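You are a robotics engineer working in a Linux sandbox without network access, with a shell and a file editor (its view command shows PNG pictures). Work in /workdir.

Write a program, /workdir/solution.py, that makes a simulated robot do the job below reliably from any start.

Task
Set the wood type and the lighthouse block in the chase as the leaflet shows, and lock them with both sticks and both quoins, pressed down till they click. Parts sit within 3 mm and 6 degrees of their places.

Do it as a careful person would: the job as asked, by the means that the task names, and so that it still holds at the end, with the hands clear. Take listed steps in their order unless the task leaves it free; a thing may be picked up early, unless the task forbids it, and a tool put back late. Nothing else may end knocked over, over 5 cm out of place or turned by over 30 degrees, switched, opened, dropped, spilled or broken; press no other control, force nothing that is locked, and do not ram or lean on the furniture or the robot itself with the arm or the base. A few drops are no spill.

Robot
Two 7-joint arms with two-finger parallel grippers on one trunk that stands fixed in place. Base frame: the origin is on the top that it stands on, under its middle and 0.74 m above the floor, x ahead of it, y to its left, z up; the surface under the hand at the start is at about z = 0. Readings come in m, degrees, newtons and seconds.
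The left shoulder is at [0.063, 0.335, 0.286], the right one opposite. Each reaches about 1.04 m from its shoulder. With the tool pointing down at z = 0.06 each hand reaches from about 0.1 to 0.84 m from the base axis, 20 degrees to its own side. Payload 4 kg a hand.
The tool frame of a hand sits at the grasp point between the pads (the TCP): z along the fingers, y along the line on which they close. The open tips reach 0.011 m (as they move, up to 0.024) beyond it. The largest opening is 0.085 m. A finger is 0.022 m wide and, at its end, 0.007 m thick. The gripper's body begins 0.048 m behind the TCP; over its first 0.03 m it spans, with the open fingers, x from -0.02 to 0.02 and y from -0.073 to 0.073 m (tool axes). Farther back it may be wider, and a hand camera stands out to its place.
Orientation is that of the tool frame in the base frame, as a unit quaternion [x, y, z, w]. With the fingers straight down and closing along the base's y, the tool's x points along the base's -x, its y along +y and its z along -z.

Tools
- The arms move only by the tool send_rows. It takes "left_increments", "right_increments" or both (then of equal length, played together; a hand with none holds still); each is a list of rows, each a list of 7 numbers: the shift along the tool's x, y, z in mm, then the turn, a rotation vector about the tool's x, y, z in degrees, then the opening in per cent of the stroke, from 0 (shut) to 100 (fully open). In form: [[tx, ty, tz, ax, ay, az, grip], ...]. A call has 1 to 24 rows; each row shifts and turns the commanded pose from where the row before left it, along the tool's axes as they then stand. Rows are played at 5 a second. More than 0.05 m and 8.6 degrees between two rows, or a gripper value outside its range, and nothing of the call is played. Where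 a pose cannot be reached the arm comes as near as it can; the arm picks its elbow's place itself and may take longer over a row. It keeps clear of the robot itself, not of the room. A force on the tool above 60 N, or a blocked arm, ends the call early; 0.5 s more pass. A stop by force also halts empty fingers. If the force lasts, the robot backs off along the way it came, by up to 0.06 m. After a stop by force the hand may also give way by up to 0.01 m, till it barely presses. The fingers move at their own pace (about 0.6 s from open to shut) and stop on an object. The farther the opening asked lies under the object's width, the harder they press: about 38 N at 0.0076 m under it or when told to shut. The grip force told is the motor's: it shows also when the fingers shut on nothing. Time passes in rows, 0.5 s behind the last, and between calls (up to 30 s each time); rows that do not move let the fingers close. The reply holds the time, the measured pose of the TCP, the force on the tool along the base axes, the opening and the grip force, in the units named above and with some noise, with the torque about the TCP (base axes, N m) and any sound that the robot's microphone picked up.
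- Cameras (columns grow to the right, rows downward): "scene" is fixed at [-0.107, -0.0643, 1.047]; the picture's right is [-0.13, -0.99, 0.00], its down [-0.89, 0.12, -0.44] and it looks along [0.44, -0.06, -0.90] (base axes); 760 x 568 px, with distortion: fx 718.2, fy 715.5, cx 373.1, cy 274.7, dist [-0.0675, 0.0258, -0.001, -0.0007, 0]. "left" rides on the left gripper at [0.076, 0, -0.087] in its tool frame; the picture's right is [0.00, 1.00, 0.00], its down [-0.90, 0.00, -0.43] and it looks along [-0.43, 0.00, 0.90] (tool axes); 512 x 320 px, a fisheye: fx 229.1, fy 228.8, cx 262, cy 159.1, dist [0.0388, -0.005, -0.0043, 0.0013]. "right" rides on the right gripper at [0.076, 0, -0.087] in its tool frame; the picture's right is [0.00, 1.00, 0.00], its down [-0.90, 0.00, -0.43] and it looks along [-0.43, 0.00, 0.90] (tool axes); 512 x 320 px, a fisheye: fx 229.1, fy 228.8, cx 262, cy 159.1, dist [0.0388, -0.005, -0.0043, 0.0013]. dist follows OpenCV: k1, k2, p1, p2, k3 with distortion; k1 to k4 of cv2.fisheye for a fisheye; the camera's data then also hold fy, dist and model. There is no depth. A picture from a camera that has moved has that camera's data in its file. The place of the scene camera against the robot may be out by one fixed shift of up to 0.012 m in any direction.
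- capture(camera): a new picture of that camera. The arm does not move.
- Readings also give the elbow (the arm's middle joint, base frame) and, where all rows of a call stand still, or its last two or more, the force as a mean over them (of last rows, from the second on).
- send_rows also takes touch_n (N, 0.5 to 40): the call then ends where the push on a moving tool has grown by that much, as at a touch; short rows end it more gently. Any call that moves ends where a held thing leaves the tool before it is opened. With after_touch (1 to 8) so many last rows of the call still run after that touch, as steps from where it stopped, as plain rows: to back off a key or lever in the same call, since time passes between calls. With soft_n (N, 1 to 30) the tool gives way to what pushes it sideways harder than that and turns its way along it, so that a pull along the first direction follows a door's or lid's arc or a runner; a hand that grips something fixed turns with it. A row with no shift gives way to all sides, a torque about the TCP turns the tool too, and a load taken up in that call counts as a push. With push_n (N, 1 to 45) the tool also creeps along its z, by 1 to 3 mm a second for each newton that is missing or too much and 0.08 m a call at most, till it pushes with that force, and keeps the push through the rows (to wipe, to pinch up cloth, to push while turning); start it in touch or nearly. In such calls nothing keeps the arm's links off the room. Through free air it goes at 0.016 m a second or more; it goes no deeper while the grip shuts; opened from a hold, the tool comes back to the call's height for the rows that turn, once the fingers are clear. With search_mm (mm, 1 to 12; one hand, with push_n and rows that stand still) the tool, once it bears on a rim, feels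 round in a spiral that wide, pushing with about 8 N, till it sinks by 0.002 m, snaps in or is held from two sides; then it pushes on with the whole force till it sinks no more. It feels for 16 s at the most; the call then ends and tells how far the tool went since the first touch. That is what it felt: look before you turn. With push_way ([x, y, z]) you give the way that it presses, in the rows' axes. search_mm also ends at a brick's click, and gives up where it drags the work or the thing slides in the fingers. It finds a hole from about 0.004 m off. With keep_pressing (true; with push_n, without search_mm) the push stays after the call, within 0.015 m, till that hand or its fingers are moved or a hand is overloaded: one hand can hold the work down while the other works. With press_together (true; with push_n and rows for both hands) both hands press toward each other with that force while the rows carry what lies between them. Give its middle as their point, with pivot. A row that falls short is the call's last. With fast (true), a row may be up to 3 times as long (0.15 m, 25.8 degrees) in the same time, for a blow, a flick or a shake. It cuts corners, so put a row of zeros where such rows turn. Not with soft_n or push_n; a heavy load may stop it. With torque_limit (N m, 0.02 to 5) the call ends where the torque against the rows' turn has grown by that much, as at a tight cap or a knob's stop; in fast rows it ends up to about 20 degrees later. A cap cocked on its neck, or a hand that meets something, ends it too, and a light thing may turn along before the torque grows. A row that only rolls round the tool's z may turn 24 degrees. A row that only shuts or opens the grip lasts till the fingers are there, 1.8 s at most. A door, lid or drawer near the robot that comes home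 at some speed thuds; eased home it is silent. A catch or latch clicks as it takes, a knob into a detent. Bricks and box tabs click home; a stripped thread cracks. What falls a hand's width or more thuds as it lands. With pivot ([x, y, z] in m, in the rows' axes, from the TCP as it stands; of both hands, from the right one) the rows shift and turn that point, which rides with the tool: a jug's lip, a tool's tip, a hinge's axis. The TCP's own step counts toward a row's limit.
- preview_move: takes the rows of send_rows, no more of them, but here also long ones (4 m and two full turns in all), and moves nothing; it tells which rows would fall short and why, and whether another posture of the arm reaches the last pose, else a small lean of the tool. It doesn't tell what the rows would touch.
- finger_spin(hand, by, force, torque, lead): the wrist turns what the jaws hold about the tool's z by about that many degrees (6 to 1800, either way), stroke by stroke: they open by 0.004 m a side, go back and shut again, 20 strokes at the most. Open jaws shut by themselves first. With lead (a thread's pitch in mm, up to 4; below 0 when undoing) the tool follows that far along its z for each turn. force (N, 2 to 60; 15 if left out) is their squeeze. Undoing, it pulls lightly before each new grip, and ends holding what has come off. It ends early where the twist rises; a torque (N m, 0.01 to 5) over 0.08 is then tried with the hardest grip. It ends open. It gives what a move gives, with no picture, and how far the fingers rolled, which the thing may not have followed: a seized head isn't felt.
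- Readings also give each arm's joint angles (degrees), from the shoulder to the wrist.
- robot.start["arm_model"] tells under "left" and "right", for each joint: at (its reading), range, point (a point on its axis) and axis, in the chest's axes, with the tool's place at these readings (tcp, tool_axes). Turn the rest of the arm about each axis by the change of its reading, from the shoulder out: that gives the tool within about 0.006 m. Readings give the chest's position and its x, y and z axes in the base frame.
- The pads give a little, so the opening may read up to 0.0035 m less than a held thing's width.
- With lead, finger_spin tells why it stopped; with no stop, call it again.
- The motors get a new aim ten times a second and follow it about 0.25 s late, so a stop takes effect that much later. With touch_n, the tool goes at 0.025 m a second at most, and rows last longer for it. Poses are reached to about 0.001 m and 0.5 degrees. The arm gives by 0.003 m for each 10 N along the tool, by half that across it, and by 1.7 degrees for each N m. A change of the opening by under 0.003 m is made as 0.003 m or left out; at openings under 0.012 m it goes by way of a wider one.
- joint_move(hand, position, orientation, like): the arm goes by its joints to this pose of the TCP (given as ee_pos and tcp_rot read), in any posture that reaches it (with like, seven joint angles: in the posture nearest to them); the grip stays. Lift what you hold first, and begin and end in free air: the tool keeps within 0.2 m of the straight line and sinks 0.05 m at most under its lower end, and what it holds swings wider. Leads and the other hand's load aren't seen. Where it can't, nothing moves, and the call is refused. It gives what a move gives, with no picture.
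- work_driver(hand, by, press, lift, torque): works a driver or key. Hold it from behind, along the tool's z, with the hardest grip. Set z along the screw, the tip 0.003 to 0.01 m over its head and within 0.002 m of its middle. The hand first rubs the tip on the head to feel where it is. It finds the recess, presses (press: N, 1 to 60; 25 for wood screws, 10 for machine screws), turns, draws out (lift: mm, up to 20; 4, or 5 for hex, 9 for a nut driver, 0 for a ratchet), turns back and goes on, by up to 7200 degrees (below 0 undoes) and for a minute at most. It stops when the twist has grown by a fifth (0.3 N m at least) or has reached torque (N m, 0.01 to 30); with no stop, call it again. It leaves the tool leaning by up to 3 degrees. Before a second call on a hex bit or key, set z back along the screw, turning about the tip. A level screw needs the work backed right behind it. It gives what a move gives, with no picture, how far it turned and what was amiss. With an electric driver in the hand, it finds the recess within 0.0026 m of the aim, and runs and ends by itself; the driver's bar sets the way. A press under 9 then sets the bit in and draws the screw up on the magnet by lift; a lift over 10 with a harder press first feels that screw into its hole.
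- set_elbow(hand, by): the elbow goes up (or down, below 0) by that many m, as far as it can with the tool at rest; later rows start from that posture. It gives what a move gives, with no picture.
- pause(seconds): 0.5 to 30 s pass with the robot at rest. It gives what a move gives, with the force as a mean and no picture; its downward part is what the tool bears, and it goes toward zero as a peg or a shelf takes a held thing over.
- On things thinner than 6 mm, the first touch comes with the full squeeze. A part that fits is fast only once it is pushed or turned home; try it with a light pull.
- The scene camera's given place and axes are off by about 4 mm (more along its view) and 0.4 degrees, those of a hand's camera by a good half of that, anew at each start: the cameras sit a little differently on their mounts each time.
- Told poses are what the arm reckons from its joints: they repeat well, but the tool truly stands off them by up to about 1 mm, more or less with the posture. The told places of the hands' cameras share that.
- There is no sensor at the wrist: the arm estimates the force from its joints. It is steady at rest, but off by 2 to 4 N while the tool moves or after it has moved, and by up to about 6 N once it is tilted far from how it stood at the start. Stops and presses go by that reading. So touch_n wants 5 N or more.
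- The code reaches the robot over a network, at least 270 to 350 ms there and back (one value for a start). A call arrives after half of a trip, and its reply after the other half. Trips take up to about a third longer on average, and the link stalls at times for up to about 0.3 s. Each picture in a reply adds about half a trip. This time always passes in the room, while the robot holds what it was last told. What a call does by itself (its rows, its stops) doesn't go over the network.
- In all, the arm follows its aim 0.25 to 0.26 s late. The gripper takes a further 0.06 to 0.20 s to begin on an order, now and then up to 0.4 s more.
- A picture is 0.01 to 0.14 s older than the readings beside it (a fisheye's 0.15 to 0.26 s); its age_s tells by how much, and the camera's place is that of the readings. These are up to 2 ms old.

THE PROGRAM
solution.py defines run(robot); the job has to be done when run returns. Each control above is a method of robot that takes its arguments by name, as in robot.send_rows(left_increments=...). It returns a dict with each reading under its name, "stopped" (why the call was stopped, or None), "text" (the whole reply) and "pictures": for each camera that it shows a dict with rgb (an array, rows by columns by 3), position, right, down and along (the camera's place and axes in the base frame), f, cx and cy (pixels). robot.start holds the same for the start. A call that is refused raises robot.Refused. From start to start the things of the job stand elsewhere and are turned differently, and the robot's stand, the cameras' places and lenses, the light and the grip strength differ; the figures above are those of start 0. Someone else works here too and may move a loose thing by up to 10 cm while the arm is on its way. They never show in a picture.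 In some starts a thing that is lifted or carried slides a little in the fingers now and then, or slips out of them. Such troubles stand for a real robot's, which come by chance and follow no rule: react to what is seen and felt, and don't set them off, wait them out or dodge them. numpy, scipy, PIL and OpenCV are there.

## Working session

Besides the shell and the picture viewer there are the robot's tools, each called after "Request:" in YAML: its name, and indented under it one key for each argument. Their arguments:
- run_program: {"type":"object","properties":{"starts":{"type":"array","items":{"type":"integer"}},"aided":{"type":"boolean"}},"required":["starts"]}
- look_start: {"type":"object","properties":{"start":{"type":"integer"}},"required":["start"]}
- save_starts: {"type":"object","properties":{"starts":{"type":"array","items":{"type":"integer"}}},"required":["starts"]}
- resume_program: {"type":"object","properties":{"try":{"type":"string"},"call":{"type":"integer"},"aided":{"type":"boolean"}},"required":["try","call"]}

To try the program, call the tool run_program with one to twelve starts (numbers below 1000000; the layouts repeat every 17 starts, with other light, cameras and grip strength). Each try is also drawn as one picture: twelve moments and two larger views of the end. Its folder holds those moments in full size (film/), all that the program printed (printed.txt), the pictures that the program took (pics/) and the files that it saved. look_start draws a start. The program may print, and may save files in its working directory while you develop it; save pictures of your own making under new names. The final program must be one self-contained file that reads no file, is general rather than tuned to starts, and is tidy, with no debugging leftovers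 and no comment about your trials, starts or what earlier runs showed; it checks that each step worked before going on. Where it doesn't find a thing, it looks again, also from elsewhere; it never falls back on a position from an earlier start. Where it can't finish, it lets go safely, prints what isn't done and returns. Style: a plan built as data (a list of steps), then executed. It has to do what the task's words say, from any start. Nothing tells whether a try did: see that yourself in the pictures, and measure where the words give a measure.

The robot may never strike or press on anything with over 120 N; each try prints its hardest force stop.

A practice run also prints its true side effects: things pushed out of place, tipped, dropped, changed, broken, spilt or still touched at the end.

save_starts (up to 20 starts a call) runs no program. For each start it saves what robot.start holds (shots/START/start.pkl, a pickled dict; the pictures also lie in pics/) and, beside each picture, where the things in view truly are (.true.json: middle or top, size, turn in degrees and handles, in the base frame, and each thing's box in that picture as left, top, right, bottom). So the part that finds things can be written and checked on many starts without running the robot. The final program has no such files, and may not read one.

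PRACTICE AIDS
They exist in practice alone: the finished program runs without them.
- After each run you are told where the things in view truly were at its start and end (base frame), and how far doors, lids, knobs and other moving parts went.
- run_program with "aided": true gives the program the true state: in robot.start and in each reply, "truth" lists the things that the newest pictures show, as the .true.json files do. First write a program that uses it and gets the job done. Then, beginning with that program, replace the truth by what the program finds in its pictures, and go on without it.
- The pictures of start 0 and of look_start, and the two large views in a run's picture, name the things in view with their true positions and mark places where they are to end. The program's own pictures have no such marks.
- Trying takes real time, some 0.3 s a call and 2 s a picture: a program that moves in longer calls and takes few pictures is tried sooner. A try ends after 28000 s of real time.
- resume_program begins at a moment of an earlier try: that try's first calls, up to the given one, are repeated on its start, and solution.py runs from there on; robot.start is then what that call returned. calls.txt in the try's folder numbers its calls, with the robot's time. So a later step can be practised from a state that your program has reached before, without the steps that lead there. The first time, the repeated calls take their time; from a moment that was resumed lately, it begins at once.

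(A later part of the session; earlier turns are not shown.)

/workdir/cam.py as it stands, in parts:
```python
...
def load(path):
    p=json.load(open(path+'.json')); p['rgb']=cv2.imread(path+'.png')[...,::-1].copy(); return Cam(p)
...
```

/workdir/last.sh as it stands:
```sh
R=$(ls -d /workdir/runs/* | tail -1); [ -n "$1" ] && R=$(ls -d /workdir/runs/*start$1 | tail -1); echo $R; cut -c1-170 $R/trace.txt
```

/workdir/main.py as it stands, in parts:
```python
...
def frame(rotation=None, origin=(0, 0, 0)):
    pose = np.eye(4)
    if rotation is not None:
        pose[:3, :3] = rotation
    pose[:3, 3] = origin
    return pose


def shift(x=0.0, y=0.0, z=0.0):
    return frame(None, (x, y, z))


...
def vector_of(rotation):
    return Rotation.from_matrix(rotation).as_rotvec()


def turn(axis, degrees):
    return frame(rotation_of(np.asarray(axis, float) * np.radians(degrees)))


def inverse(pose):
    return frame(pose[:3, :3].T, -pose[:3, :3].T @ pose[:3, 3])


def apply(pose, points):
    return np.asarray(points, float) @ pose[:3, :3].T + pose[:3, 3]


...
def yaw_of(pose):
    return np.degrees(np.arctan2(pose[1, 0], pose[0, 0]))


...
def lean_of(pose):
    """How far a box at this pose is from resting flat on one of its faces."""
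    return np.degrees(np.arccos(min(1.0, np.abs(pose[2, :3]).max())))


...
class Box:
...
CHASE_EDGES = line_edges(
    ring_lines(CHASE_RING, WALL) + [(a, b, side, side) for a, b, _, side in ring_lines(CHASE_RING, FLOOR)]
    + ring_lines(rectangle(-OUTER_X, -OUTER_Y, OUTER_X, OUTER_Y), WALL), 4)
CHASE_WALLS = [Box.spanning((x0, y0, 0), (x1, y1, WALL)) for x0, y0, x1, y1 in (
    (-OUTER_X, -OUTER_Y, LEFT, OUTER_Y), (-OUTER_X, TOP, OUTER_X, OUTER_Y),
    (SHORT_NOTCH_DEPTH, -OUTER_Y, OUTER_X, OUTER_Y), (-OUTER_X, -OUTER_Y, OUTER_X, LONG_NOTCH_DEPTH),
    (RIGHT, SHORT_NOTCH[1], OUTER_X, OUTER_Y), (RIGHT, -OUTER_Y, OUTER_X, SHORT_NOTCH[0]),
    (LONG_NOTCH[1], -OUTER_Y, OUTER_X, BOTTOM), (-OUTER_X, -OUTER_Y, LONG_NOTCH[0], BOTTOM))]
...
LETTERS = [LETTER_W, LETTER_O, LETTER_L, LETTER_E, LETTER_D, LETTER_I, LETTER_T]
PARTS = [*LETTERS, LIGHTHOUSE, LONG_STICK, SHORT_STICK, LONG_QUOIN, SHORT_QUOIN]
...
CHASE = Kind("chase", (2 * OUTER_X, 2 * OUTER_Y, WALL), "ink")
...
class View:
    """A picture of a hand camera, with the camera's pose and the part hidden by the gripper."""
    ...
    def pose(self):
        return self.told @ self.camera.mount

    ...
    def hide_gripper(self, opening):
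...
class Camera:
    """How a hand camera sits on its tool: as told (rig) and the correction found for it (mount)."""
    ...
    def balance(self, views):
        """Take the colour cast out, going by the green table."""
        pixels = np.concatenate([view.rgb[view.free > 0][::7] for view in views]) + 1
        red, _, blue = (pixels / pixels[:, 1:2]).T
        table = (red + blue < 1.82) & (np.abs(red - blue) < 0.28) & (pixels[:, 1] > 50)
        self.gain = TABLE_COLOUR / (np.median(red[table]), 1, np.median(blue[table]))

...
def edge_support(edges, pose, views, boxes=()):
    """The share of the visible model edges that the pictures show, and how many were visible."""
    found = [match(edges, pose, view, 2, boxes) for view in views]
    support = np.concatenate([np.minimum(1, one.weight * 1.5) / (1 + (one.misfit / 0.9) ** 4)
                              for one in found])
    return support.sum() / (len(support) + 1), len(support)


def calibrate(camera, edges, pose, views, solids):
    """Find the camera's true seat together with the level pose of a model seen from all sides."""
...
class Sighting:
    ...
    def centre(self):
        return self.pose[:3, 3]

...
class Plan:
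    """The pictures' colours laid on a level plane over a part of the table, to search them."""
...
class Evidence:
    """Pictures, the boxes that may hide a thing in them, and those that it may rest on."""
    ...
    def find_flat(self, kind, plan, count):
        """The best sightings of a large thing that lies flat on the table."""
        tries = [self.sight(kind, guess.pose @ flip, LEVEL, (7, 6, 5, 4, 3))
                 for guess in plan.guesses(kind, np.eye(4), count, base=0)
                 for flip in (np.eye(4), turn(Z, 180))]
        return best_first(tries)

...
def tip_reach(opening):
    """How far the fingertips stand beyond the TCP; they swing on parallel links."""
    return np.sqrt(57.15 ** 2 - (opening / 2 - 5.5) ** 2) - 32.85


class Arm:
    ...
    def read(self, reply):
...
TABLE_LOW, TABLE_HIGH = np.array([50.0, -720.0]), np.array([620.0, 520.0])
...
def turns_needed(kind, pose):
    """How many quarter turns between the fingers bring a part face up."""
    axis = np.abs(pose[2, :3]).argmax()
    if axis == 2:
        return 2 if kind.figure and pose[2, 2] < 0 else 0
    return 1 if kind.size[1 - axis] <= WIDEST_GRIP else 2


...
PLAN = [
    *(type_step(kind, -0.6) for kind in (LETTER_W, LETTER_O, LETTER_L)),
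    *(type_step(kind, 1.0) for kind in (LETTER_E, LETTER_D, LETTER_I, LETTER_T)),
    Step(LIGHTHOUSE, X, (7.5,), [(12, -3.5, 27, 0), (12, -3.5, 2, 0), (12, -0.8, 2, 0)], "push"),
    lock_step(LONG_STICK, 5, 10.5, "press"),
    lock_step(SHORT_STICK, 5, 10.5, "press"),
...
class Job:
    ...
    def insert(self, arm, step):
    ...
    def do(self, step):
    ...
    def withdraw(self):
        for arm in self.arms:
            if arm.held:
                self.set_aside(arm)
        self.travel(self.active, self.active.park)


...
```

View /workdir/start0/pics/000_scene.png

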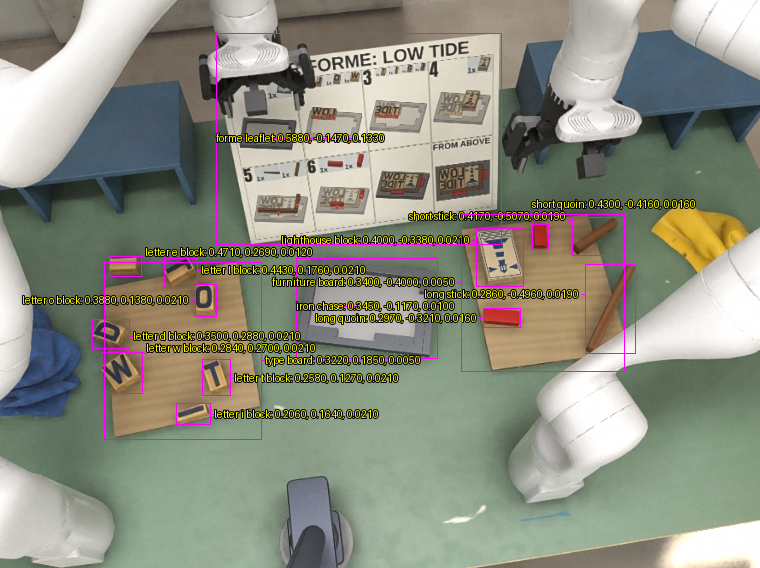

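Request:
run_program:
  starts: [0]

```text
start 0: the program ran to its end; ended at 1097 s after 446 calls; force stops 0; side effects: none; picture: runs/008_start0/film.png
truly, at the start (base frame, m): iron chase middle [0.345, -0.117, 0.01], turned -105.0 degrees; letter w block middle [0.284, 0.27, 0.021], turned -59.0 degrees; letter o block middle [0.388, 0.138, 0.021], turned -91.0 degrees; letter l block middle [0.443, 0.176, 0.021], turned 26.0 degrees; letter e block middle [0.471, 0.269, 0.012], turned 67.0 degrees; letter d block middle [0.35, 0.288, 0.021], turned 153.0 degrees; letter i block middle [0.206, 0.164, 0.021], turned -169.0 degrees; letter t block middle [0.258, 0.127, 0.021], turned -75.0 degrees; lighthouse block middle [0.4, -0.338, 0.021], turned 90.0 degrees; short stick middle [0.417, -0.507, 0.019], turned 118.0 degrees; long stick middle [0.286, -0.496, 0.019], turned -38.0 degrees; short quoin middle [0.43, -0.416, 0.016], turned -101.0 degrees; long quoin middle [0.297, -0.321, 0.016], turned -104.0 degrees; forme leaflet middle [0.588, -0.147, 0.133], turned -89.0 degrees; furniture board middle [0.34, -0.4, 0.005], turned -90.0 degrees; type board middle [0.322, 0.185, 0.005], turned -85.0 degrees
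truly, at the end (base frame, m): iron chase middle [0.345, -0.117, 0.01], turned -105.0 degrees; letter w block middle [0.397, -0.06, 0.018], turned -105.0 degrees; letter o block middle [0.388, -0.095, 0.018], turned 75.0 degrees; letter l block middle [0.381, -0.121, 0.018], turned -105.0 degrees; letter e block middle [0.356, -0.041, 0.018], turned -105.0 degrees; letter d block middle [0.35, -0.067, 0.018], turned -105.0 degrees; letter i block middle [0.344, -0.087, 0.018], turned 75.0 degrees; letter t block middle [0.338, -0.107, 0.018], turned -105.0 degrees; lighthouse block middle [0.349, -0.153, 0.018], turned -105.0 degrees; short stick middle [0.417, -0.507, 0.019], turned 118.0 degrees; long stick middle [0.309, -0.104, 0.023], turned 75.0 degrees; short quoin middle [0.43, -0.416, 0.016], turned -101.0 degrees; long quoin middle [0.297, -0.321, 0.016], turned -104.0 degrees; blue t-shirt middle [0.331, 0.438, 0.032], its own corners (two of the hem, then the upper outer ends) [[0.335, 0.359, 0.001], [0.327, 0.431, 0.001], [0.429, 0.487, 0.001], [0.254, 0.383, 0.001]], the middle of its top edge [0.353, 0.522, 0.005], 21% lying open; furniture board middle [0.34, -0.4, 0.005], turned -90.0 degrees; yellow cloth middle [0.327, -0.725, 0.021], its own corners [[0.269, -0.7, 0.001], [0.299, -0.81, 0.001], [0.358, -0.815, 0.001], [0.422, -0.613, 0.002]], 27% lying open
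letter W: the right hand met something: stopped in row 2 (right hand): the force on the tool changed by as muc
letter W: the right hand met something: stopped in row 2 (right hand): the force on the tool changed by as muc
letter W: the letter W or the chase has shifted
letter I: the right arm was stopped: stopped in row 5 (right hand): the held thing left the tool; the commande
long stick: the right arm was stopped: the arm fell short
long stick: no hand can get at the long stick
long stick: no hand can get at the long stick
long stick: no hand can get at the long stick
calls 447 t 1107
```

```bash
cd /workdir && bash last.sh
```

```text
/workdir/runs/008_start0
26-37 calibrate_camera 
37-50 calibrate_camera 
50-50 find_loose O0.54 lb0.52 D0.64 W0.55 T0.57 ss0.50 sq0.47 ls0.57 lq0.59 L0.46 I0.36 E0.23 t=108
50-52 inspect W 0.77 [283. 269.  20.] lean 0 turns 0
52-60 pick right w 40.8/41.0 tz -1.00
   grip 0.61 [-0.2 -0.3 -0.1] [-0.3  0.8 -0.4]
   chase 0.46 [ 1.  -0.3] z-0.0 yaw -0.14
60-66 insert SETBACK the right hand met something: stopped in row 2 (right hand): the force on the tool changed
letter W: the right hand met something: stopped in row 2 (right hand): the force on the tool changed by as much as was asked; the commanded pose now lies on the row's lin
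   grip 0.45 [-0.2  0.   2.4] [ 0.  -5.4 -0. ]
   chase 0.50 [ 0.4 -0.1] z-0.0 yaw 0.24
68-73 insert SETBACK the right hand met something: stopped in row 2 (right hand): the force on the tool changed
letter W: the right hand met something: stopped in row 2 (right hand): the force on the tool changed by as much as was asked; the commanded pose now lies on the row's lin
   grip 0.55 [ 0.  -0.1  2.1] [0.  3.7 0.1]
   chase 0.37 [-0.3 12. ] z-0.1 yaw 179.73
75-77 insert SETBACK the letter W or the chase has shifted
letter W: the letter W or the chase has shifted
   grip 0.63 [-0.3  0.1  0.1] [-0.1 -0.9  0.1]
   chase 0.79 [-0.1  0.2] z-0.1 yaw 0.02
79-87 insert 
87-91 shove 
   chase 0.76 [ 0.2 -0.3] z-0.1 yaw -0.11
  home? letter W [-0.4  0.4 -0. ] 0.2 0.76
50-93 do W True t=214
93-98 inspect O 0.80 [388. 138.  20.] lean 0 turns 0
98-103 pick left w 30.1/30.0 tz -1.00
   grip 0.43 [-0.2  0.3  1.2] [0.4 0.9 0.1]
   chase 0.74 [-0.1  0.4] z-0.2 yaw 0.11
103-112 insert 
112-116 shove 
   chase 0.74 [ 0.6 -0.4] z-0.1 yaw 0.14
  home? letter O [-0.6 -2.  -0. ] 0.2 0.74
93-118 do O True t=282
118-120 inspect L 0.71 [443. 176.  20.] lean 0 turns 0
120-125 pick left w 23.2/23.0 tz -1.00
   grip 0.40 [-0.9  0.3  2.1] [0.2 0.4 0.4]
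   chase 0.70 [-0.4  0.3] z-0.2 yaw 0.03
125-133 insert 
133-137 shove 
   chase 0.77 [ 0.1 -0.6] z-0.1 yaw -0.05
  home? letter L [ 1.6 -0.4 -0. ] 1.4 0.02
139-144 inspect L 0.47 [ 375. -133.   17.] lean 0 turns 0
144-148 shove 
   chase 0.74 [-0.5  0.2] z-0.1 yaw 0.13
  home? letter L [ 0.1 -2.4 -0. ] 1.2 0.61
150-152 inspect L 0.61 [ 378. -120.   17.] lean 0 turns 0
152-156 shove 
   chase 0.77 [ 0.1 -0.3] z-0.1 yaw -0.02
  home? letter L [ 0.8 -1.9 -0. ] 1.4 0.62
118-158 do L True t=365
158-168 inspect E 0.33 [471. 268.  12.] lean 0 turns 1
168-174 pick left w 23.2/23.0 tz -0.87
   grip 0.17 [-2.   0.1  3.4] [ 0.3 -0.3 -0.1]
174-180 put_down 
180-189 inspect E 0.37 [372. 160.  21.] lean 0 turns 1
189-195 pick left w 44.0/44.0 tz -0.70
   grip 0.46 [-0.1  0.   2.5] [ 0.3  9.6 -0.2]
195-201 put_down 
201-203 inspect E 0.67 [370. 159.  20.] lean 0 turns 0
203-208 pick left w 24.8/25.0 tz -1.00
   grip 0.35 [-0.3  0.1  1.6] [-0.  -0.6 -0.2]
   chase 0.78 [-0.1 -0. ] z-0.1 yaw 0.18
208-215 insert 
215-219 shove 
   chase 0.70 [0.9 0.1] z-0.0 yaw -0.26
  home? letter E [-1.  -1.7 -0. ] 0.1 0.74
158-221 do E True t=587
221-223 inspect D 0.74 [350. 288.  20.] lean 0 turns 0
223-228 pick left w 28.0/28.0 tz -1.00
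   grip 0.45 [-0.3  0.   1.5] [ 0.2  0.6 -0. ]
   chase 0.71 [-1.  -0.4] z-0.1 yaw 0.05
228-237 insert 
237-241 shove 
241-245 shove 
   chase 0.71 [0.4 0.2] z-0.1 yaw -0.21
  home? letter D [-0.7 -2.2 -0. ] 0.1 0.67
221-247 do D True t=647
247-249 inspect I 0.53 [205. 163.  20.] lean 0 turns 0
249-257 pick right w 14.4/14.5 tz -1.00
257-258 insert SETBACK the right arm was stopped: stopped in row 5 (right hand): the held thing left the tool; th
letter I: the right arm was stopped: stopped in row 5 (right hand): the held thing left the tool; the commanded pose is now the measured one
260-266 inspect None
   chase 0.67 [-0.5  0.4] z-0.1 yaw 0.24
287-287 find_loose T0.55 I0.51 ss0.49 sq0.55 lq0.53 ls0.49 lb0.42 t=732
266-287 survey 
287-292 inspect I 0.53 [222. 140.  20.] lean 0 turns 0
292-298 pick left w 44.0/44.0 tz -1.00
   grip 0.43 [-0.2  0.1  2.1] [-0.3  0.   0.4]
298-304 put_down 
304-306 inspect I 0.63 [369. 121.  20.] lean 0 turns 0
306-311 pick left w 14.4/14.5 tz -1.00
   grip 0.29 [0.2 0.1 2.3] [-0.3 -7.1  0.3]
   chase 0.72 [ 0.2 -0.4] z-0.1 yaw -0.00
311-318 insert 
318-322 shove 
322-326 shove 
   chase 0.68 [ 1.1 -0.2] z-0.1 yaw -0.12
  home? letter I [-0.3 -1.4  0. ] 0.9 0.02
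328-332 inspect I 0.56 [336. -90.  18.] lean 0 turns 0
332-336 shove 
336-340 shove 
   chase 0.71 [-0.3  0.1] z-0.1 yaw -0.01
  home? letter I [-0.9 -1.3  0. ] 0.6 0.44
247-342 do I True t=870
342-344 inspect T 0.72 [257. 127.  20.] lean 0 turns 0
344-349 pick left w 26.4/26.5 tz -1.00
   grip 0.42 [0.3 0.1 1.5] [-0.4  0.6  0.4]
   chase 0.66 [-0.8 -0. ] z-0.1 yaw 0.09
349-356 insert 
356-360 shove 
360-364 shove 
   chase 0.73 [-0.3 -0.2] z-0.1 yaw -0.03
  home? letter T [-0.1 -1.7  0. ] 0.0 0.29
366-371 inspect T 0.70 [ 333. -106.   17.] lean 0 turns 0
371-375 shove 
375-379 shove 
   chase 0.73 [0.1 0.4] z-0.1 yaw -0.03
  home? letter T [-0.3 -1.7  0. ] 0.1 0.31
342-381 do T True t=950
381-385 inspect lb 0.74 [ 400. -339.   20.] lean 0 turns 0
385-390 pick right w 56.0/56.0 tz -1.00
   grip 0.75 [-0.8 -0.2  4.3] [-0.5  0.2  0.2]
   chase 0.82 [0.1 1. ] z-0.1 yaw 0.08
390-398 insert 
398-402 shove 
   chase 0.76 [ 0.4 -0.4] z-0.0 yaw -0.09
  home? lighthouse block [ 0.4 -1.  -0. ] 0.2 0.63
381-404 do lb True t=1010
404-406 inspect ls 0.63 [ 286. -497.   18.] lean 0 turns 0
406-411 pick right w 14.1/14.0 tz -1.00
   grip 0.59 [0.7 0.2 0.3] [0.2 0.9 0.1]
   chase 0.78 [1.  0.3] z-0.0 yaw -0.04
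411-423 insert 
press long stick 3.31 t: 1052.3
left_ee_pos: [0.2909, 0.4712, 0.2994]
left_tcp_rot
423-427 press SETBACK the right arm was stopped: the arm fell short
long stick: the right arm was stopped: the arm fell short
428-433 inspect ls 0.49 [ 311. -105.   22.] lean 10 turns 0
long stick: no hand can get at the long stick
434-438 inspect ls 0.63 [ 310. -105.   22.] lean 6 turns 0
long stick: no hand can get at the long stick
439-443 inspect ls 0.57 [ 310. -104.   22.] lean 5 turns 0
long stick: no hand can get at the long stick
404-444 do ls False t=1100
```

View /workdir/runs/008_start0/film.png

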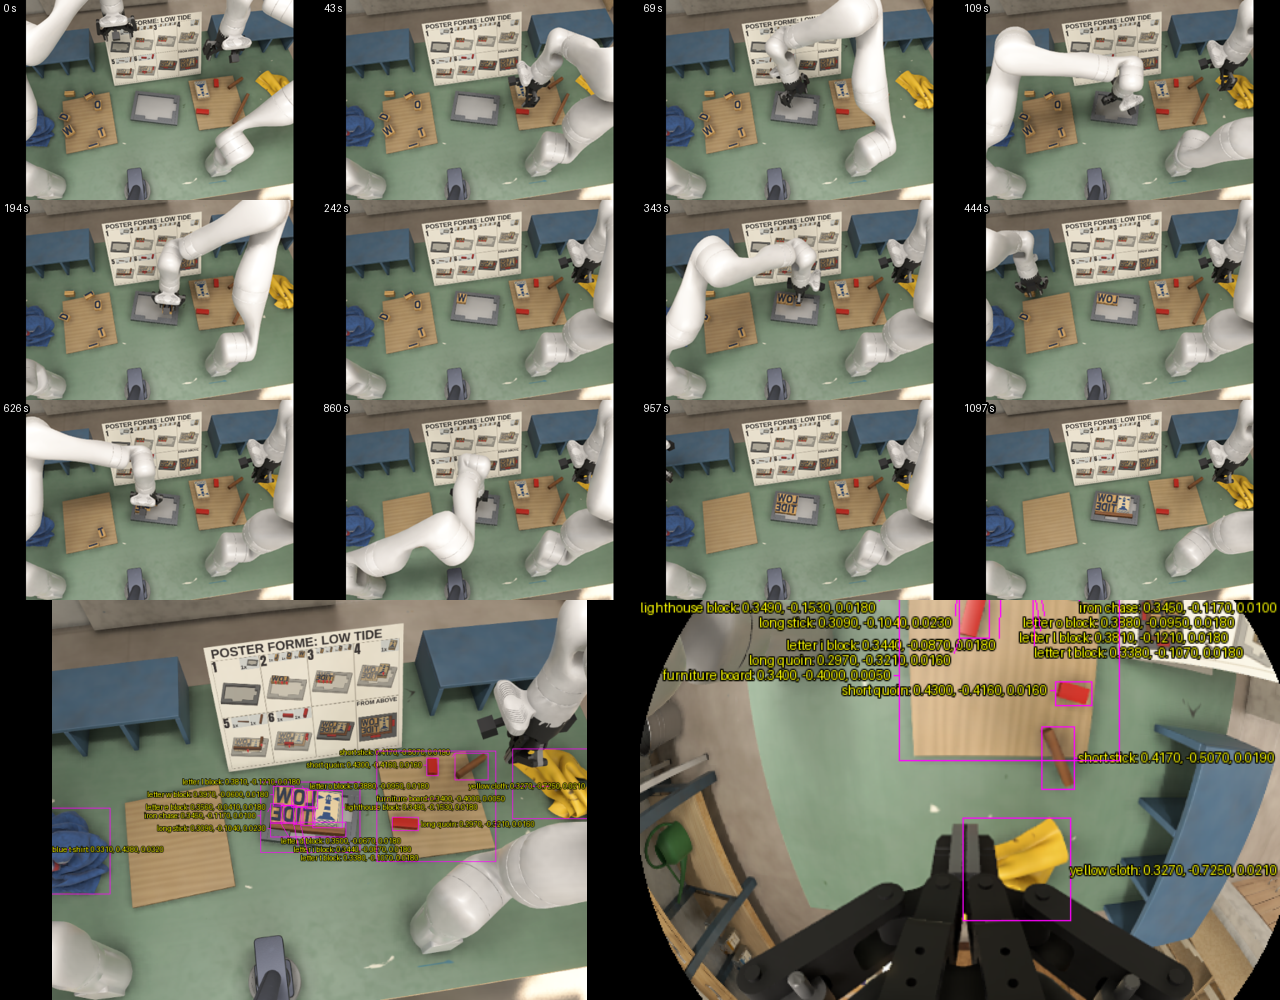

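```bash
cd /workdir
cat > lg.py <<'E'
"""python lg.py RUN first last [x y yaw]: calls in the chase frame"""
import sys,pickle,glob,re
from main import *
np.set_printoptions(precision=1,suppress=True,linewidth=200,floatmode='fixed')
run=sorted(glob.glob('/workdir/runs/*%s*'%sys.argv[1]))[-1]; L=pickle.load(open(run+'/log.pkl','rb'))
C=shift(*map(float,sys.argv[4:6]))@turn(Z,float(sys.argv[6])) if len(sys.argv)>4 else None
def rp(r,h): return frame(Rotation.from_quat(r[h+'_tcp_rot']).as_matrix(),np.array(r[h+'_ee_pos'])*1000)
for i in range(int(sys.argv[2]),min(len(L),int(sys.argv[3])+1)):
    n,k,r=L[i]; c=C if C is not None else r.get('tag') if r.get('tag') is not None else np.eye(4)
    if n=='capture': print(i,'capture'); continue
    h='left' if 'left_increments' in k or k.get('hand')=='left' else 'right'
    T=inverse(c)@rp(r,h); w=r[h+'_grip_width']*1000; rows=k.get(h+'_increments',[])
    print(i,h[0],len(rows),'tip',apply(T,(0,0,tip_reach(w))),'yaw %.1f'%yaw_of(T),'zax',T[:2,2]*57.3,'w %.1f'%w,'F',c[:3,:3].T@r[h+'_wrist_force'],'T',c[:3,:3].T@r[h+'_torque']*100,
      {a:b for a,b in k.items() if 'incr' not in a and a not in('position','orientation','like')} or '',(r['stopped'] or '')[:17],r.get('sound',''))
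E
python lg.py 008 411 427 345 -117 -105; python - <<'E'
import pickle
L=pickle.load(open('/workdir/runs/008_start0/log.pkl','rb'))
print(L[426][2]['text']); print(L[426][2].keys()); print(L[425][2]['stopped'])
E
```

```text
411 r 4 tip [383.3  41.3  66.3] yaw 66.2 zax [0.1 0.1] w 14.1 F [-0.9  1.3 -0.7] T [-18.0 -41.1 -16.0]   
412 r 24 tip [ -1.2 -43.3  67.0] yaw 179.5 zax [ 0.0 -0.3] w 14.1 F [-0.9  0.7 -1.0] T [ -1.3 -37.6 -10.0]   
413 r 1 tip [ -1.3 -43.2  67.1] yaw 179.5 zax [ 0.0 -0.3] w 14.1 F [-0.9  0.8 -0.9] T [ -2.3 -37.9 -10.0]   
414 capture
415 r 2 tip [  0.2 -43.6  46.0] yaw 179.6 zax [ 1.1 -0.1] w 14.1 F [-0.8  1.8  0.4] T [-25.5 -24.4  -1.0]   
416 r 3 tip [ -0.2 -42.7  35.3] yaw 179.5 zax [ 1.1 -0.3] w 14.1 F [-1.0  1.9 -0.1] T [-25.7 -43.1  -4.0] {'touch_n': 9}  
417 r 4 tip [  0.2 -37.8  34.5] yaw 179.6 zax [ 1.1 -0.3] w 14.1 F [-1.3  1.1 -1.0] T [-24.6 -51.1  -2.0] {'touch_n': 16}  
418 r 2 tip [ -0.7 -37.5  32.7] yaw 179.6 zax [3.2 0.0] w 14.1 F [-0.8  1.1  0.5] T [-19.5 -35.3  -8.0] {'touch_n': 16}  
419 r 3 tip [ -4.5 -37.3  32.4] yaw 179.9 zax [ 3.2 -0.2] w 14.1 F [-0.7  0.4 -0.7] T [-28.7 -24.3   3.0] {'touch_n': 16}  
420 r 3 tip [ -3.7 -37.3  30.1] yaw 179.8 zax [ 1.3 -0.2] w 14.1 F [-1.0 -0.6  2.4] T [-29.3 -33.7  -4.0] {'touch_n': 16}  
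421 r 1 tip [ -3.7 -37.3  30.0] yaw 179.9 zax [ 1.3 -0.2] w 14.1 F [-1.0 -0.7  2.5] T [-26.4 -32.9  -3.0] {'touch_n': 16}  
422 r 1 tip [ -3.6 -37.0  29.4] yaw 179.8 zax [ 0.8 -0.1] w 20.8 F [-0.7  0.7  0.5] T [-14.0 -17.2  -4.0]   
423 r 7 tip [ -2.7 -37.8  74.5] yaw 179.9 zax [ 0.8 -0.1] w 20.8 F [-1.0  1.3 -1.2] T [-15.6 -38.3 -21.0]   
424 r 6 tip [-53.1 -40.6  52.2] yaw 179.9 zax [-0.1  0.2] w 0.0 F [-0.2  1.6 -1.4] T [-21.3 -32.6 -20.0]   
425 r 16 tip [-54.1 -40.1  28.4] yaw 179.8 zax [-0.1  0.2] w 0.0 F [-0.2  0.8 -0.3] T [-23.4  -9.4  -5.0] {'touch_n': 8} stopped in row 16 
426 r 10 tip [-54.1 -40.1  28.3] yaw 179.9 zax [-0.0  0.2] w 0.0 F [ 1.8 -1.3 18.6] T [-37.6 -29.7  -8.0] {'push_n': 20}  
427 r 2 tip [-52.7 -40.6  44.2] yaw 179.8 zax [-0.1  0.2] w 0.0 F [-1.4  1.6 -0.7] T [-22.2 -32.9 -18.0]   
t: 1052.3
left_ee_pos: [0.2909, 0.4712, 0.2994]
left_tcp_rot: [-0.705, 0.71, -0.001, -0.002]
left_wrist_force: [1.7, -0.8, 0.7]
left_mean force: [1.82, -0.9, 0.89]
left_torque: [-0.03, 0.4, -0.02]
left_grip_width: 0.0128
left_finger_force: 0.0
left_joint angles: [8.0, -5.9, 36.3, 112.6, 3.6, 72.3, 117.4]
left_elbow: [0.022, 0.342, 0.705]
right_ee_pos: [0.3202, -0.0544, 0.0523]
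right_tcp_rot: [0.794, 0.608, 0.001, 0.001]
right_wrist_force: [-1.7, -1.4, 18.6]
right_mean force: [-1.59, -1.42, 18.51]
right_torque: [-0.19, 0.44, -0.08]
right_grip_width: 0.0
right_finger_force: 27.6
right_joint angles: [50.8, 33.0, 5.8, 118.8, -6.3, 28.4, 34.5]
right_elbow: [0.209, -0.1549, 0.6381]
right joints allow a turn about the tool's z of: [270.0, -210.0]
chest position: [0.0, -0.0, 0.2858]
chest axes: [[1.0, 0.0, 0.0002], [0.0, 1.0, 0.0], [-0.0002, 0.0, 1.0]]
dict_keys(['stopped', 'text', 't', 'left_ee_pos', 'left_tcp_rot', 'left_wrist_force', 'left_mean force', 'left_torque', 'left_grip_width', 'left_finger_force', 'left_joint angles', 'left_elbow', 'right_ee_pos', 'right_tcp_rot', 'right_wrist_force', 'right_mean force', 'right_torque', 'right_grip_width', 'right_finger_force', 'right_joint angles', 'right_elbow', "right joints allow a turn about the tool's z of", 'chest position', 'chest axes', 'pictures', 'tag'])
stopped in row 16 (right hand): the force on the tool changed by as much as was asked; the commanded pose now lies on the row's line, as far along as the tool got
```

```bash
cd /workdir && python lg.py 008 103 116 345 -117 -105; python lg.py 008 125 137 345 -117 -105; python lg.py 008 208 219 345 -117 -105; cat mont.py
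```

```text
103 l 4 tip [-258.4  -25.6   58.8] yaw 103.4 zax [ 0.1 -0.1] w 30.1 F [-0.6  0.3  0.3] T [  2.8 -22.0  -4.0]   
104 l 24 tip [-139.0   25.2   57.4] yaw 2.3 zax [-0.2 -0.3] w 30.1 F [0.1 0.1 0.8] T [-19.4 -12.5   6.0]   
105 l 24 tip [-16.1  31.2  58.2] yaw -90.1 zax [-0.1 -0.2] w 30.1 F [-1.4  0.5  0.0] T [-11.3 -35.1  -3.0]   
106 l 1 tip [-16.0  31.3  58.3] yaw -90.1 zax [-0.1 -0.2] w 30.1 F [-1.5  0.5  0.1] T [-13.2 -35.6  -3.0]   
107 capture
108 l 2 tip [-15.4  31.5  37.1] yaw -90.1 zax [-0.2  0.8] w 30.1 F [-0.6  1.5  1.1] T [-23.6 -12.5  11.0]   
109 l 7 tip [-15.4  31.8  10.6] yaw -90.1 zax [-0.2  0.7] w 30.1 F [-1.0  0.3  1.3] T [ -5.1 -27.3   8.0] {'touch_n': 9}  
110 l 3 tip [-16.0  35.6  10.8] yaw -90.1 zax [-0.2  0.7] w 30.1 F [-0.3  0.2  1.6] T [ -9.8 -21.3  -5.0] {'touch_n': 16}  
111 l 1 tip [-16.0  35.8  11.3] yaw -90.1 zax [-0.2  0.7] w 33.6 F [0.6 0.6 0.4] T [-18.2  -1.8 -13.0]   
112 l 7 tip [-16.1  35.7  57.0] yaw -90.1 zax [-0.2  0.8] w 33.6 F [-0.7  0.0 -0.1] T [ -6.6 -10.1  -9.0]   
113 l 16 tip [12.4 33.9 47.2] yaw 0.0 zax [ 0.0 -0.2] w 12.8 F [-0.7  0.6  0.0] T [-28.1 -18.9   0.0]   
114 l 8 tip [12.8 33.2  7.8] yaw 0.0 zax [ 0.0 -0.2] w 12.8 F [-0.7  1.4  1.4] T [-20.4 -12.7  -6.0] {'touch_n': 9}  
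115 l 11 tip [-6.5 33.7  8.4] yaw -0.1 zax [ 0.1 -0.2] w 12.8 F [ 2.0  0.4 -0.2] T [-2.6 -1.7 -8.0] {'touch_n': 11}  
116 l 4 tip [-5.4 33.4 47.1] yaw 0.0 zax [ 0.0 -0.2] w 12.8 F [-0.2  0.3  0.4] T [-12.8 -17.9  -7.0]   
125 l 4 tip [-310.0   17.6   57.9] yaw 40.7 zax [-0.1 -0.3] w 23.2 F [-1.0  1.0  0.0] T [-23.5 -32.2  -6.0]   
126 l 24 tip [-4.1 37.0 57.6] yaw -84.2 zax [0.1 0.0] w 23.2 F [0.5 0.3 0.4] T [-25.0   0.5  -8.0]   
127 l 5 tip [ 9.5 32.1 57.9] yaw -89.5 zax [-0.3 -0.0] w 23.2 F [1.0 0.9 0.9] T [-19.2  -9.3  -4.0]   
128 capture
129 l 2 tip [ 9.6 32.2 37.1] yaw -89.5 zax [-0.5  0.3] w 23.2 F [ 1.1 -0.3  0.3] T [  4.1 -11.3 -13.0]   
130 l 7 tip [ 9.8 31.7 11.9] yaw -89.5 zax [-0.5  0.3] w 23.2 F [0.6 0.2 1.3] T [-1.6 -5.6  0.0] {'touch_n': 9}  
131 l 3 tip [ 9.4 36.3 11.9] yaw -89.5 zax [-0.4  0.3] w 23.2 F [-1.5  1.6  0.0] T [-16.4 -35.4  -4.0] {'touch_n': 16}  
132 l 1 tip [ 9.4 36.1 12.0] yaw -89.5 zax [-0.5  0.3] w 26.9 F [0.1 0.5 0.0] T [-19.8  -7.4  -6.0]   
133 l 7 tip [ 9.8 36.7 57.3] yaw -89.5 zax [-0.4  0.4] w 26.9 F [0.6 0.8 1.1] T [-28.2   4.9 -22.0]   
134 l 16 tip [34.5 34.3 47.5] yaw -0.1 zax [-0.0 -0.3] w 12.8 F [-0.7  1.2  0.7] T [-23.8 -15.7   4.0]   
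135 l 8 tip [34.2 34.4  8.0] yaw -0.1 zax [-0.0 -0.4] w 12.8 F [0.2 1.1 0.6] T [-18.6  -4.0   9.0] {'touch_n': 9}  
136 l 10 tip [16.2 34.3  8.7] yaw -0.2 zax [ 0.0 -0.3] w 12.8 F [ 2.0  1.0 -1.3] T [-27.1 -18.6 -18.0] {'touch_n': 11}  
137 l 4 tip [16.9 34.6 47.4] yaw -0.1 zax [-0.0 -0.3] w 12.8 F [0.2 0.1 0.6] T [ -8.8   1.8 -14.0]   
208 l 4 tip [-274.6  -48.8   59.2] yaw 135.0 zax [ 0.2 -0.1] w 24.8 F [-0.4  0.6  0.6] T [ -7.6 -10.3  -4.0]   
209 l 13 tip [-60.4 -13.3  60.4] yaw 90.4 zax [-0.0 -0.8] w 24.8 F [-0.9  0.9  0.2] T [ -7.5 -14.4 -11.0]   
210 capture
211 l 2 tip [-60.8 -14.0  39.3] yaw 90.4 zax [-0.1 -0.2] w 24.8 F [0.3 1.5 1.2] T [-34.8   6.2   8.0]   
212 l 7 tip [-60.9 -13.4  14.0] yaw 90.4 zax [-0.1 -0.2] w 24.8 F [0.2 0.7 1.1] T [-23.9  -7.4   2.0] {'touch_n': 9}  
213 l 2 tip [-60.9 -11.3  14.2] yaw 90.4 zax [ 0.0 -0.2] w 24.8 F [-0.4  1.5  0.3] T [-35.5 -10.5  -6.0] {'touch_n': 16}  
214 l 1 tip [-60.9 -11.4  14.5] yaw 90.4 zax [-0.1 -0.2] w 28.5 F [-0.3  1.1  0.5] T [-29.0  -7.8  -5.0]   
215 l 7 tip [-60.6 -10.8  59.3] yaw 90.4 zax [ 0.0 -0.2] w 28.5 F [ 0.7  0.6 -0.6] T [-13.2   6.8  -3.0]   
216 l 15 tip [-34.0 -12.5  48.3] yaw 0.5 zax [-0.0 -0.4] w 13.6 F [-0.4 -0.0  0.3] T [-16.0   1.9  -1.0]   
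217 l 8 tip [-34.3 -12.8   9.0] yaw 0.5 zax [-0.1 -0.5] w 13.6 F [-0.2  1.0  0.3] T [-11.8  -2.1  -5.0] {'touch_n': 9}  
218 l 10 tip [-52.9 -13.5   9.8] yaw 0.3 zax [ 0.4 -0.3] w 13.6 F [2.9 0.4 1.0] T [ -5.4 -10.8 -16.0] {'touch_n': 11}  
219 l 4 tip [-51.9 -12.3  48.8] yaw 0.4 zax [ 0.1 -0.2] w 13.6 F [0.0 1.4 1.0] T [-24.0  -3.3 -10.0]   
import cv2,sys,numpy as np
def mont(files,out,cols=2,sc=1.5,crop=None,label=True):
    ims=[]
    for f in files:
        im=cv2.imread(f) if isinstance(f,str) else f
        if crop: im=im[crop[1]:crop[3],crop[0]:crop[2]]
        im=cv2.resize(im,None,fx=sc,fy=sc,interpolation=cv2.INTER_CUBIC)
        if label and isinstance(f,str): cv2.putText(im,f.split('/')[-1][:-4],(3,14),0,.5,(0,255,255),1)
        ims.append(im)
    h=max(i.shape[0] for i in ims); w=max(i.shape[1] for i in ims)
    ims=[cv2.copyMakeBorder(i,0,h-i.shape[0],0,w-i.shape[1],0) for i in ims]
    while len(ims)%cols: ims.append(np.zeros_like(ims[0]))
    cv2.imwrite(out,np.vstack([np.hstack(ims[i:i+cols]) for i in range(0,len(ims),cols)]))
if __name__=='__main__':
    mont(sys.argv[4:],sys.argv[1],int(sys.argv[2]),float(sys.argv[3]))
```

```bash
cd /workdir && cat > devrun.py <<'E'
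import sys,time,traceback,pickle,copy,glob,os; sys.path.insert(0,'/workdir')
import main; from main import *; from rec import Rec
np.set_printoptions(precision=1,suppress=True,linewidth=200)
LOG=open('trace.txt','w'); T0=time.time(); JOB=[None]; BASE=[0]
def nm(k): return k.name[7:] if k in LETTERS else ''.join(w[0] for w in k.name.split())
def log(*a): print(*a,file=LOG,flush=True)
class P(pickle.Pickler):
    def persistent_id(s,o):
        if isinstance(o,Kind) and o in PARTS: return o.name
        if isinstance(o,Rec): return 'robot'
def dump(job,f):
    v=job.views; job.views=[]
    with open(f,'wb') as o: P(o).dump(job)
    job.views=v
def load(f,r):
    class U(pickle.Unpickler):
        def persistent_load(s,n): return r if n=='robot' else next(k for k in PARTS if k.name==n)
    job=U(open(f,'rb')).load(); JOB[0]=job; return job
def instrument(r):
    N=lambda:len(r.log)-1+BASE[0]
    def tag():
        j=JOB[0]
        return j and dict(chase=j.room.chase,held={a.side:(a.held[0].name,a.held[1]) for a in j.arms if a.held},aim={a.side:a.aim for a in j.arms})
    r.tagger=tag
    def wrap(cls,name,after):
        f=getattr(cls,name,None)
        if f is None: return
        def g(s,*a,**k):
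            n=N()
            if cls is Job: JOB[0]=s
            if name=='do': dump(s,'state_%d.pkl'%n)
            try: x=f(s,*a,**k)
            except Setback as e: log('%d-%d'%(n,N()),name,'SETBACK'); raise
            log('%d-%d'%(n,N()),name,after(s,x,*a)); return x
        setattr(cls,name,g)
    def st(x): return 'None' if not x else '%s %.2f %s lean %.0f turns %d'%(nm(x.kind),x.score,x.centre.round(),lean_of(x.pose),turns_needed(x.kind,x.pose))
    wrap(Job,'find_loose',lambda s,x,*a:' '.join('%s%.2f'%(nm(k),v.score) for k,v in s.room.loose.items())+' t=%.0f'%(time.time()-T0))
    wrap(Job,'inspect',lambda s,x,*a:st(x))
    wrap(Job,'pick',lambda s,x,arm,si,g:'%s w %.1f/%.1f tz %.2f'%(arm.side,arm.width,g.width,arm.pose[2,2]))
    f=Job.check_grip
    def cg(s,arm,view):
        b=arm.held[1]; x=f(s,arm,view); d=arm.held[1]; log('   grip %.2f'%s.grip_score,d[:3,3]-b[:3,3],np.degrees(vector_of(d[:3,:3]@b[:3,:3].T))); return x
    Job.check_grip=cg
    h=Job.track_chase
    def tc(s,*a):
        b=s.room.chase; h(s,*a); d=inverse(b)@s.room.chase; log('   chase %.2f'%s.chase_support,d[:2,3],'yaw %.2f'%yaw_of(d))
    Job.track_chase=tc
    for n in('put_down','set_aside','insert','shove','press','survey','calibrate_camera'): wrap(Job,n,lambda s,x,*a:'' if x is None else x)
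    wrap(Job,'do',lambda s,x,step:'%s %s t=%.0f'%(nm(step.kind),x,time.time()-T0))
    main.print=lambda *a:(log(*a),str(a[0]).startswith('  ') or print(str(a[0])[:70]))
def run(robot,body=None):
    r=Rec(robot); instrument(r)
    try: (body or main.run)(r)
    except Exception: traceback.print_exc(limit=-4,file=sys.stdout); traceback.print_exc(file=LOG)
    finally: r.save(); print('calls',len(r.log),'t %.0f cpu %.0f'%(time.time()-T0,time.process_time()))
def resume(robot,state,count=99,prepare=None):
    BASE[0]=int(state.split('_')[-1][:-4])
    def body(r):
        job=load(state,r)
        if prepare: prepare(job)
        for step in [s for s in PLAN if s.kind not in job.room.seated][:count]:
            if not job.do(step): break
        job.withdraw()
    run(robot,body)
E
cat > rec.py <<'E'
import pickle, time, numpy as np
class Rec:
    """records every call of the robot"""
    def __init__(s,robot): s._r=robot; s.start=robot.start; s.Refused=robot.Refused; s.log=[('start',{},dict(robot.start))]; s.tagger=lambda:None
    def __getattr__(s,n):
        f=getattr(s._r,n)
        def g(**k):
            t=time.time(); r=f(**k); d=dict(r); d['tag']=s.tagger(); d['real']=time.time()-t; s.log.append((n,k,d)); return r
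        return g
    def save(s,n='log.pkl'): pickle.dump(s.log,open(n,'wb'))
class Replay:
    """plays a log back"""
    class Refused(Exception): pass
    def __init__(s,f,upto=10**9): s.L=pickle.load(open(f,'rb')); s.start=s.L[0][2]; s.i=0; s.upto=upto
    def __getattr__(s,n):
        def g(**k):
            s.i+=1
            if s.i>min(s.upto,len(s.L)-1): raise EOFError('end of log')
            assert s.L[s.i][0]==n,(s.i,n,s.L[s.i][0]); return s.L[s.i][2]
        return g
E
mkdir -p rp && cd rp && cat > go.py <<'E'
import sys; sys.path.insert(0,'/workdir')
import devrun, main, rec, cProfile, pstats
main.ATTEMPTS=4; main.Job.views=[]
cProfile.run("devrun.run(rec.Replay('/workdir/runs/008_start0/log.pkl'))",'prof')
pstats.Stats('prof').sort_stats('cumtime').print_stats(45)
E
time python go.py | cut -c1-150 | grep -v '^$' | sed 's#/workdir/##' | head -70; ls
```

```text
letter W: the right hand met something: stopped in row 2 (right hand):
letter W: the right hand met something: stopped in row 2 (right hand):
letter W: the letter W or the chase has shifted
letter I: the right arm was stopped: stopped in row 5 (right hand): th
press
long stick: the right arm was stopped: the arm fell short
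long stick: no hand can get at the long stick
long stick: no hand can get at the long stick
long stick: no hand can get at the long stick
calls 447 t 147 cpu 138
Wed Dec 30 06:04:22 2026    prof
         33165015 function calls (33069564 primitive calls) in 146.946 seconds
   Ordered by: cumulative time
   List reduced from 585 to 45 due to restriction <45>
   ncalls  tottime  percall  cumtime  percall filename:lineno(function)
        1    0.000    0.000  147.013  147.013 {built-in method builtins.exec}
        1    0.000    0.000  147.013  147.013 <string>:1(<module>)
        1    0.000    0.000  146.954  146.954 devrun.py:51(run)
        1    0.000    0.000  146.902  146.902 main.py:1827(run)
    82/12    0.005    0.000  142.805   11.900 devrun.py:28(g)
     4727    0.099    0.000  114.362    0.024 main.py:715(sight)
        9    0.001    0.000  110.216   12.246 main.py:1809(do)
       23    0.002    0.000  110.204    4.791 main.py:1781(advance)
       37    0.008    0.000  104.233    2.817 main.py:779(find_parts)
      138    0.019    0.000  102.177    0.740 main.py:759(explain)
134737/40406    0.149    0.000   94.344    0.002 {built-in method builtins.sorted}
 1459/671    0.002    0.000   94.283    0.141 main.py:593(best_first)
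       20    0.000    0.000   93.697    4.685 main.py:1557(locate)
       21    0.003    0.000   82.927    3.949 main.py:1535(inspect)
    45513   23.004    0.001   80.823    0.002 main.py:459(match)
       35    0.004    0.000   80.478    2.299 main.py:1514(review)
     4758    0.882    0.000   76.774    0.016 main.py:524(fit)
      926    0.010    0.000   59.216    0.064 main.py:774(<genexpr>)
    86016    3.129    0.000   52.573    0.001 main.py:415(sees)
     1013    0.036    0.000   50.634    0.050 main.py:721(resting)
      155    0.020    0.000   48.803    0.315 main.py:729(polish)
   882397   29.624    0.000   42.807    0.000 main.py:126(blocks)
        2    0.002    0.001   39.541   19.771 main.py:1476(find_loose)
     1800    0.005    0.000   37.629    0.021 main.py:739(<genexpr>)
        1    0.000    0.000   36.593   36.593 main.py:1425(first_survey)
     4740    1.266    0.000   35.383    0.007 main.py:679(likeness)
      259    0.002    0.000   35.061    0.135 main.py:776(<genexpr>)
     4775    0.303    0.000   15.701    0.003 main.py:540(edge_support)
  1205745    4.744    0.000   12.962    0.000 main.py:75(length)
        1    0.001    0.001   10.759   10.759 main.py:1480(survey)
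   187970    8.982    0.000    9.365    0.000 main.py:363(project)
   197540    2.368    0.000    8.346    0.000 main.py:408(sample)
     1022    0.326    0.000    7.863    0.008 main.py:647(guesses)
  1346372    7.777    0.000    7.777    0.000 {built-in method numpy._core._multiarray_umath.c_einsum}
        6    0.045    0.008    7.291    1.215 main.py:1294(staging)
     1022    1.917    0.002    6.331    0.006 main.py:624(agreement)
  1847180    5.208    0.000    5.208    0.000 main.py:79(largest)
    36598    0.679    0.000    5.134    0.000 main.py:498(twist_rows)
   197540    4.972    0.000    4.972    0.000 {remap}
        3    0.000    0.000    4.750    1.583 main.py:1445(find_furniture)
    19123    2.097    0.000    4.691    0.000 main.py:509(robust_solve)
     7124    0.873    0.000    4.640    0.001 main.py:991(clearance)
   495116    4.050    0.000    4.050    0.000 {method 'reduce' of 'numpy.ufunc' objects}
      546    0.094    0.000    3.932    0.007 main.py:1201(fitting)
go.py
log.pkl
prof
state_118.pkl
state_158.pkl
state_221.pkl
state_247.pkl
state_342.pkl
state_381.pkl
state_404.pkl
state_50.pkl
state_93.pkl
trace.txt
real	2m27.983s
user	2m18.090s
sys	0m0.469s
```

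```bash
cd /workdir && cat > t4.py <<'E'
import pickle,sys
from main import *
np.set_printoptions(precision=2,suppress=True,linewidth=170)
L=pickle.load(open('/workdir/runs/008_start0/log.pkl','rb'))
def rp(r,h): return frame(Rotation.from_quat(r[h+'_tcp_rot']).as_matrix(),np.array(r[h+'_ee_pos'])*1000)
s=L[0][2]; cams={h:Camera(rp(s,h),s['pictures'][h]) for h in('left','right')}; V=[]
for i,(n,k,r) in enumerate(L[:51]):
    if n=='capture':
        h=k['camera']; v=View(r['pictures'][h],cams[h]); v.hide_gripper(85); v.i=i; v.side=h; V.append(v)
for h in cams: cams[h].balance([v for v in V if v.side==h and v.i<26])
S=[v for v in V if v.i<26]
ev,plan=Evidence(S),Plan(S,TABLE_LOW,TABLE_HIGH,12.,5.)
for o in ev.find_flat(CHASE,plan,2): print(o.centre,yaw_of(o.pose),o.score)
g=ev.find_flat(CHASE,plan,2)[0].pose@shift(z=-10)
for h in ('right','left'):
    vs=[v for v in V if v.side==h and v.i>26]
    for name,flip in (('same',np.eye(4)),('outer',turn(Z,180)),('inner',shift(-6,6)@turn(Z,180)@shift(6,-6)),('truth',inverse(g)@shift(345,-117)@turn(Z,-105))):
        cams[h].mount=np.eye(4)
        p=calibrate(cams[h],CHASE_EDGES,g@flip,vs,CHASE_WALLS); m=cams[h].mount
        print(h,name,p[:3,3],'%.2f'%yaw_of(p),'%.2f'%edge_support(CHASE_EDGES,p,vs,[Box(p@w.pose,w.half) for w in CHASE_WALLS])[0],m[:3,3],np.degrees(vector_of(m[:3,:3])))
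E
python t4.py; python - <<'E'
import json,glob
print(open(glob.glob('/workdir/shots/0/pics/*scene.true.json')[0]).read()[:700])
E
```

```text
[ 355.56 -122.29   10.  ] 74.85265696355701 0.2031503838125927
[ 356.6  -121.41   10.  ] -105.175870080841 0.13954161425988781
[333.22 436.02  10.  ] -108.9831551173987 0.08530325079186475
[335.28 435.32  10.  ] 70.72295867180398 0.07807422310859084
right same [ 356.07 -122.06   -0.18] 74.84 0.41 [ 1.15  0.44 -2.8 ] [-0.11  0.07  0.02]
right outer [ 357.57 -121.14   -0.25] -104.99 0.39 [ 1.2   0.72 -2.64] [-0.12  0.05 -0.08]
right inner [ 340.95 -131.77   -0.2 ] -105.14 0.53 [ 1.47  0.72 -3.17] [-0.1  -0.02  0.01]
right truth [ 344.77 -117.69   -0.  ] -105.14 0.82 [ 1.52  0.6  -3.58] [-0.16 -0.04 -0.02]
left same [ 355.65 -121.83   -0.2 ] 74.97 0.41 [ 0.94  0.33 -1.89] [-0.14  0.08 -0.01]
left outer [ 357.24 -121.14   -0.27] -105.15 0.37 [ 0.85  0.74 -1.83] [-0.09  0.07  0.04]
left inner [ 340.73 -131.02   -0.17] -105.00 0.50 [ 0.91  0.55 -2.42] [-0.13  0.1   0.01]
left truth [ 344.28 -117.67   -0.16] -105.08 0.79 [ 0.85  0.47 -2.47] [-0.15  0.08  0.06]
{"time_s": 0.0, "things": [{"name": "iron chase", "centre": [0.345, -0.117, 0.01], "size": [0.206, 0.143, 0.02], "yaw": -105.0, "tilt": 0, "foot_top_z": [0.0, 0.02], "box": [296, 258, 437, 358]}, {"name": "letter w block", "centre": [0.284, 0.27, 0.021], "size": [0.041, 0.044, 0.023], "yaw": -59.0, "tilt": 0, "foot_top_z": [0.009, 0.032], "box": [101, 352, 142, 393]}, {"name": "letter o block", "centre": [0.388, 0.138, 0.021], "size": [0.03, 0.044, 0.023], "yaw": -91.0, "tilt": 0, "foot_top_z": [0.009, 0.032], "box": [195, 284, 216, 316]}, {"name": "letter l block", "centre": [0.443, 0.176, 0.021], "size": [0.023, 0.044, 0.023], "yaw": 26.0, "tilt": 0, "foot_top_z": [0.009, 0.032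], "box": [1
```

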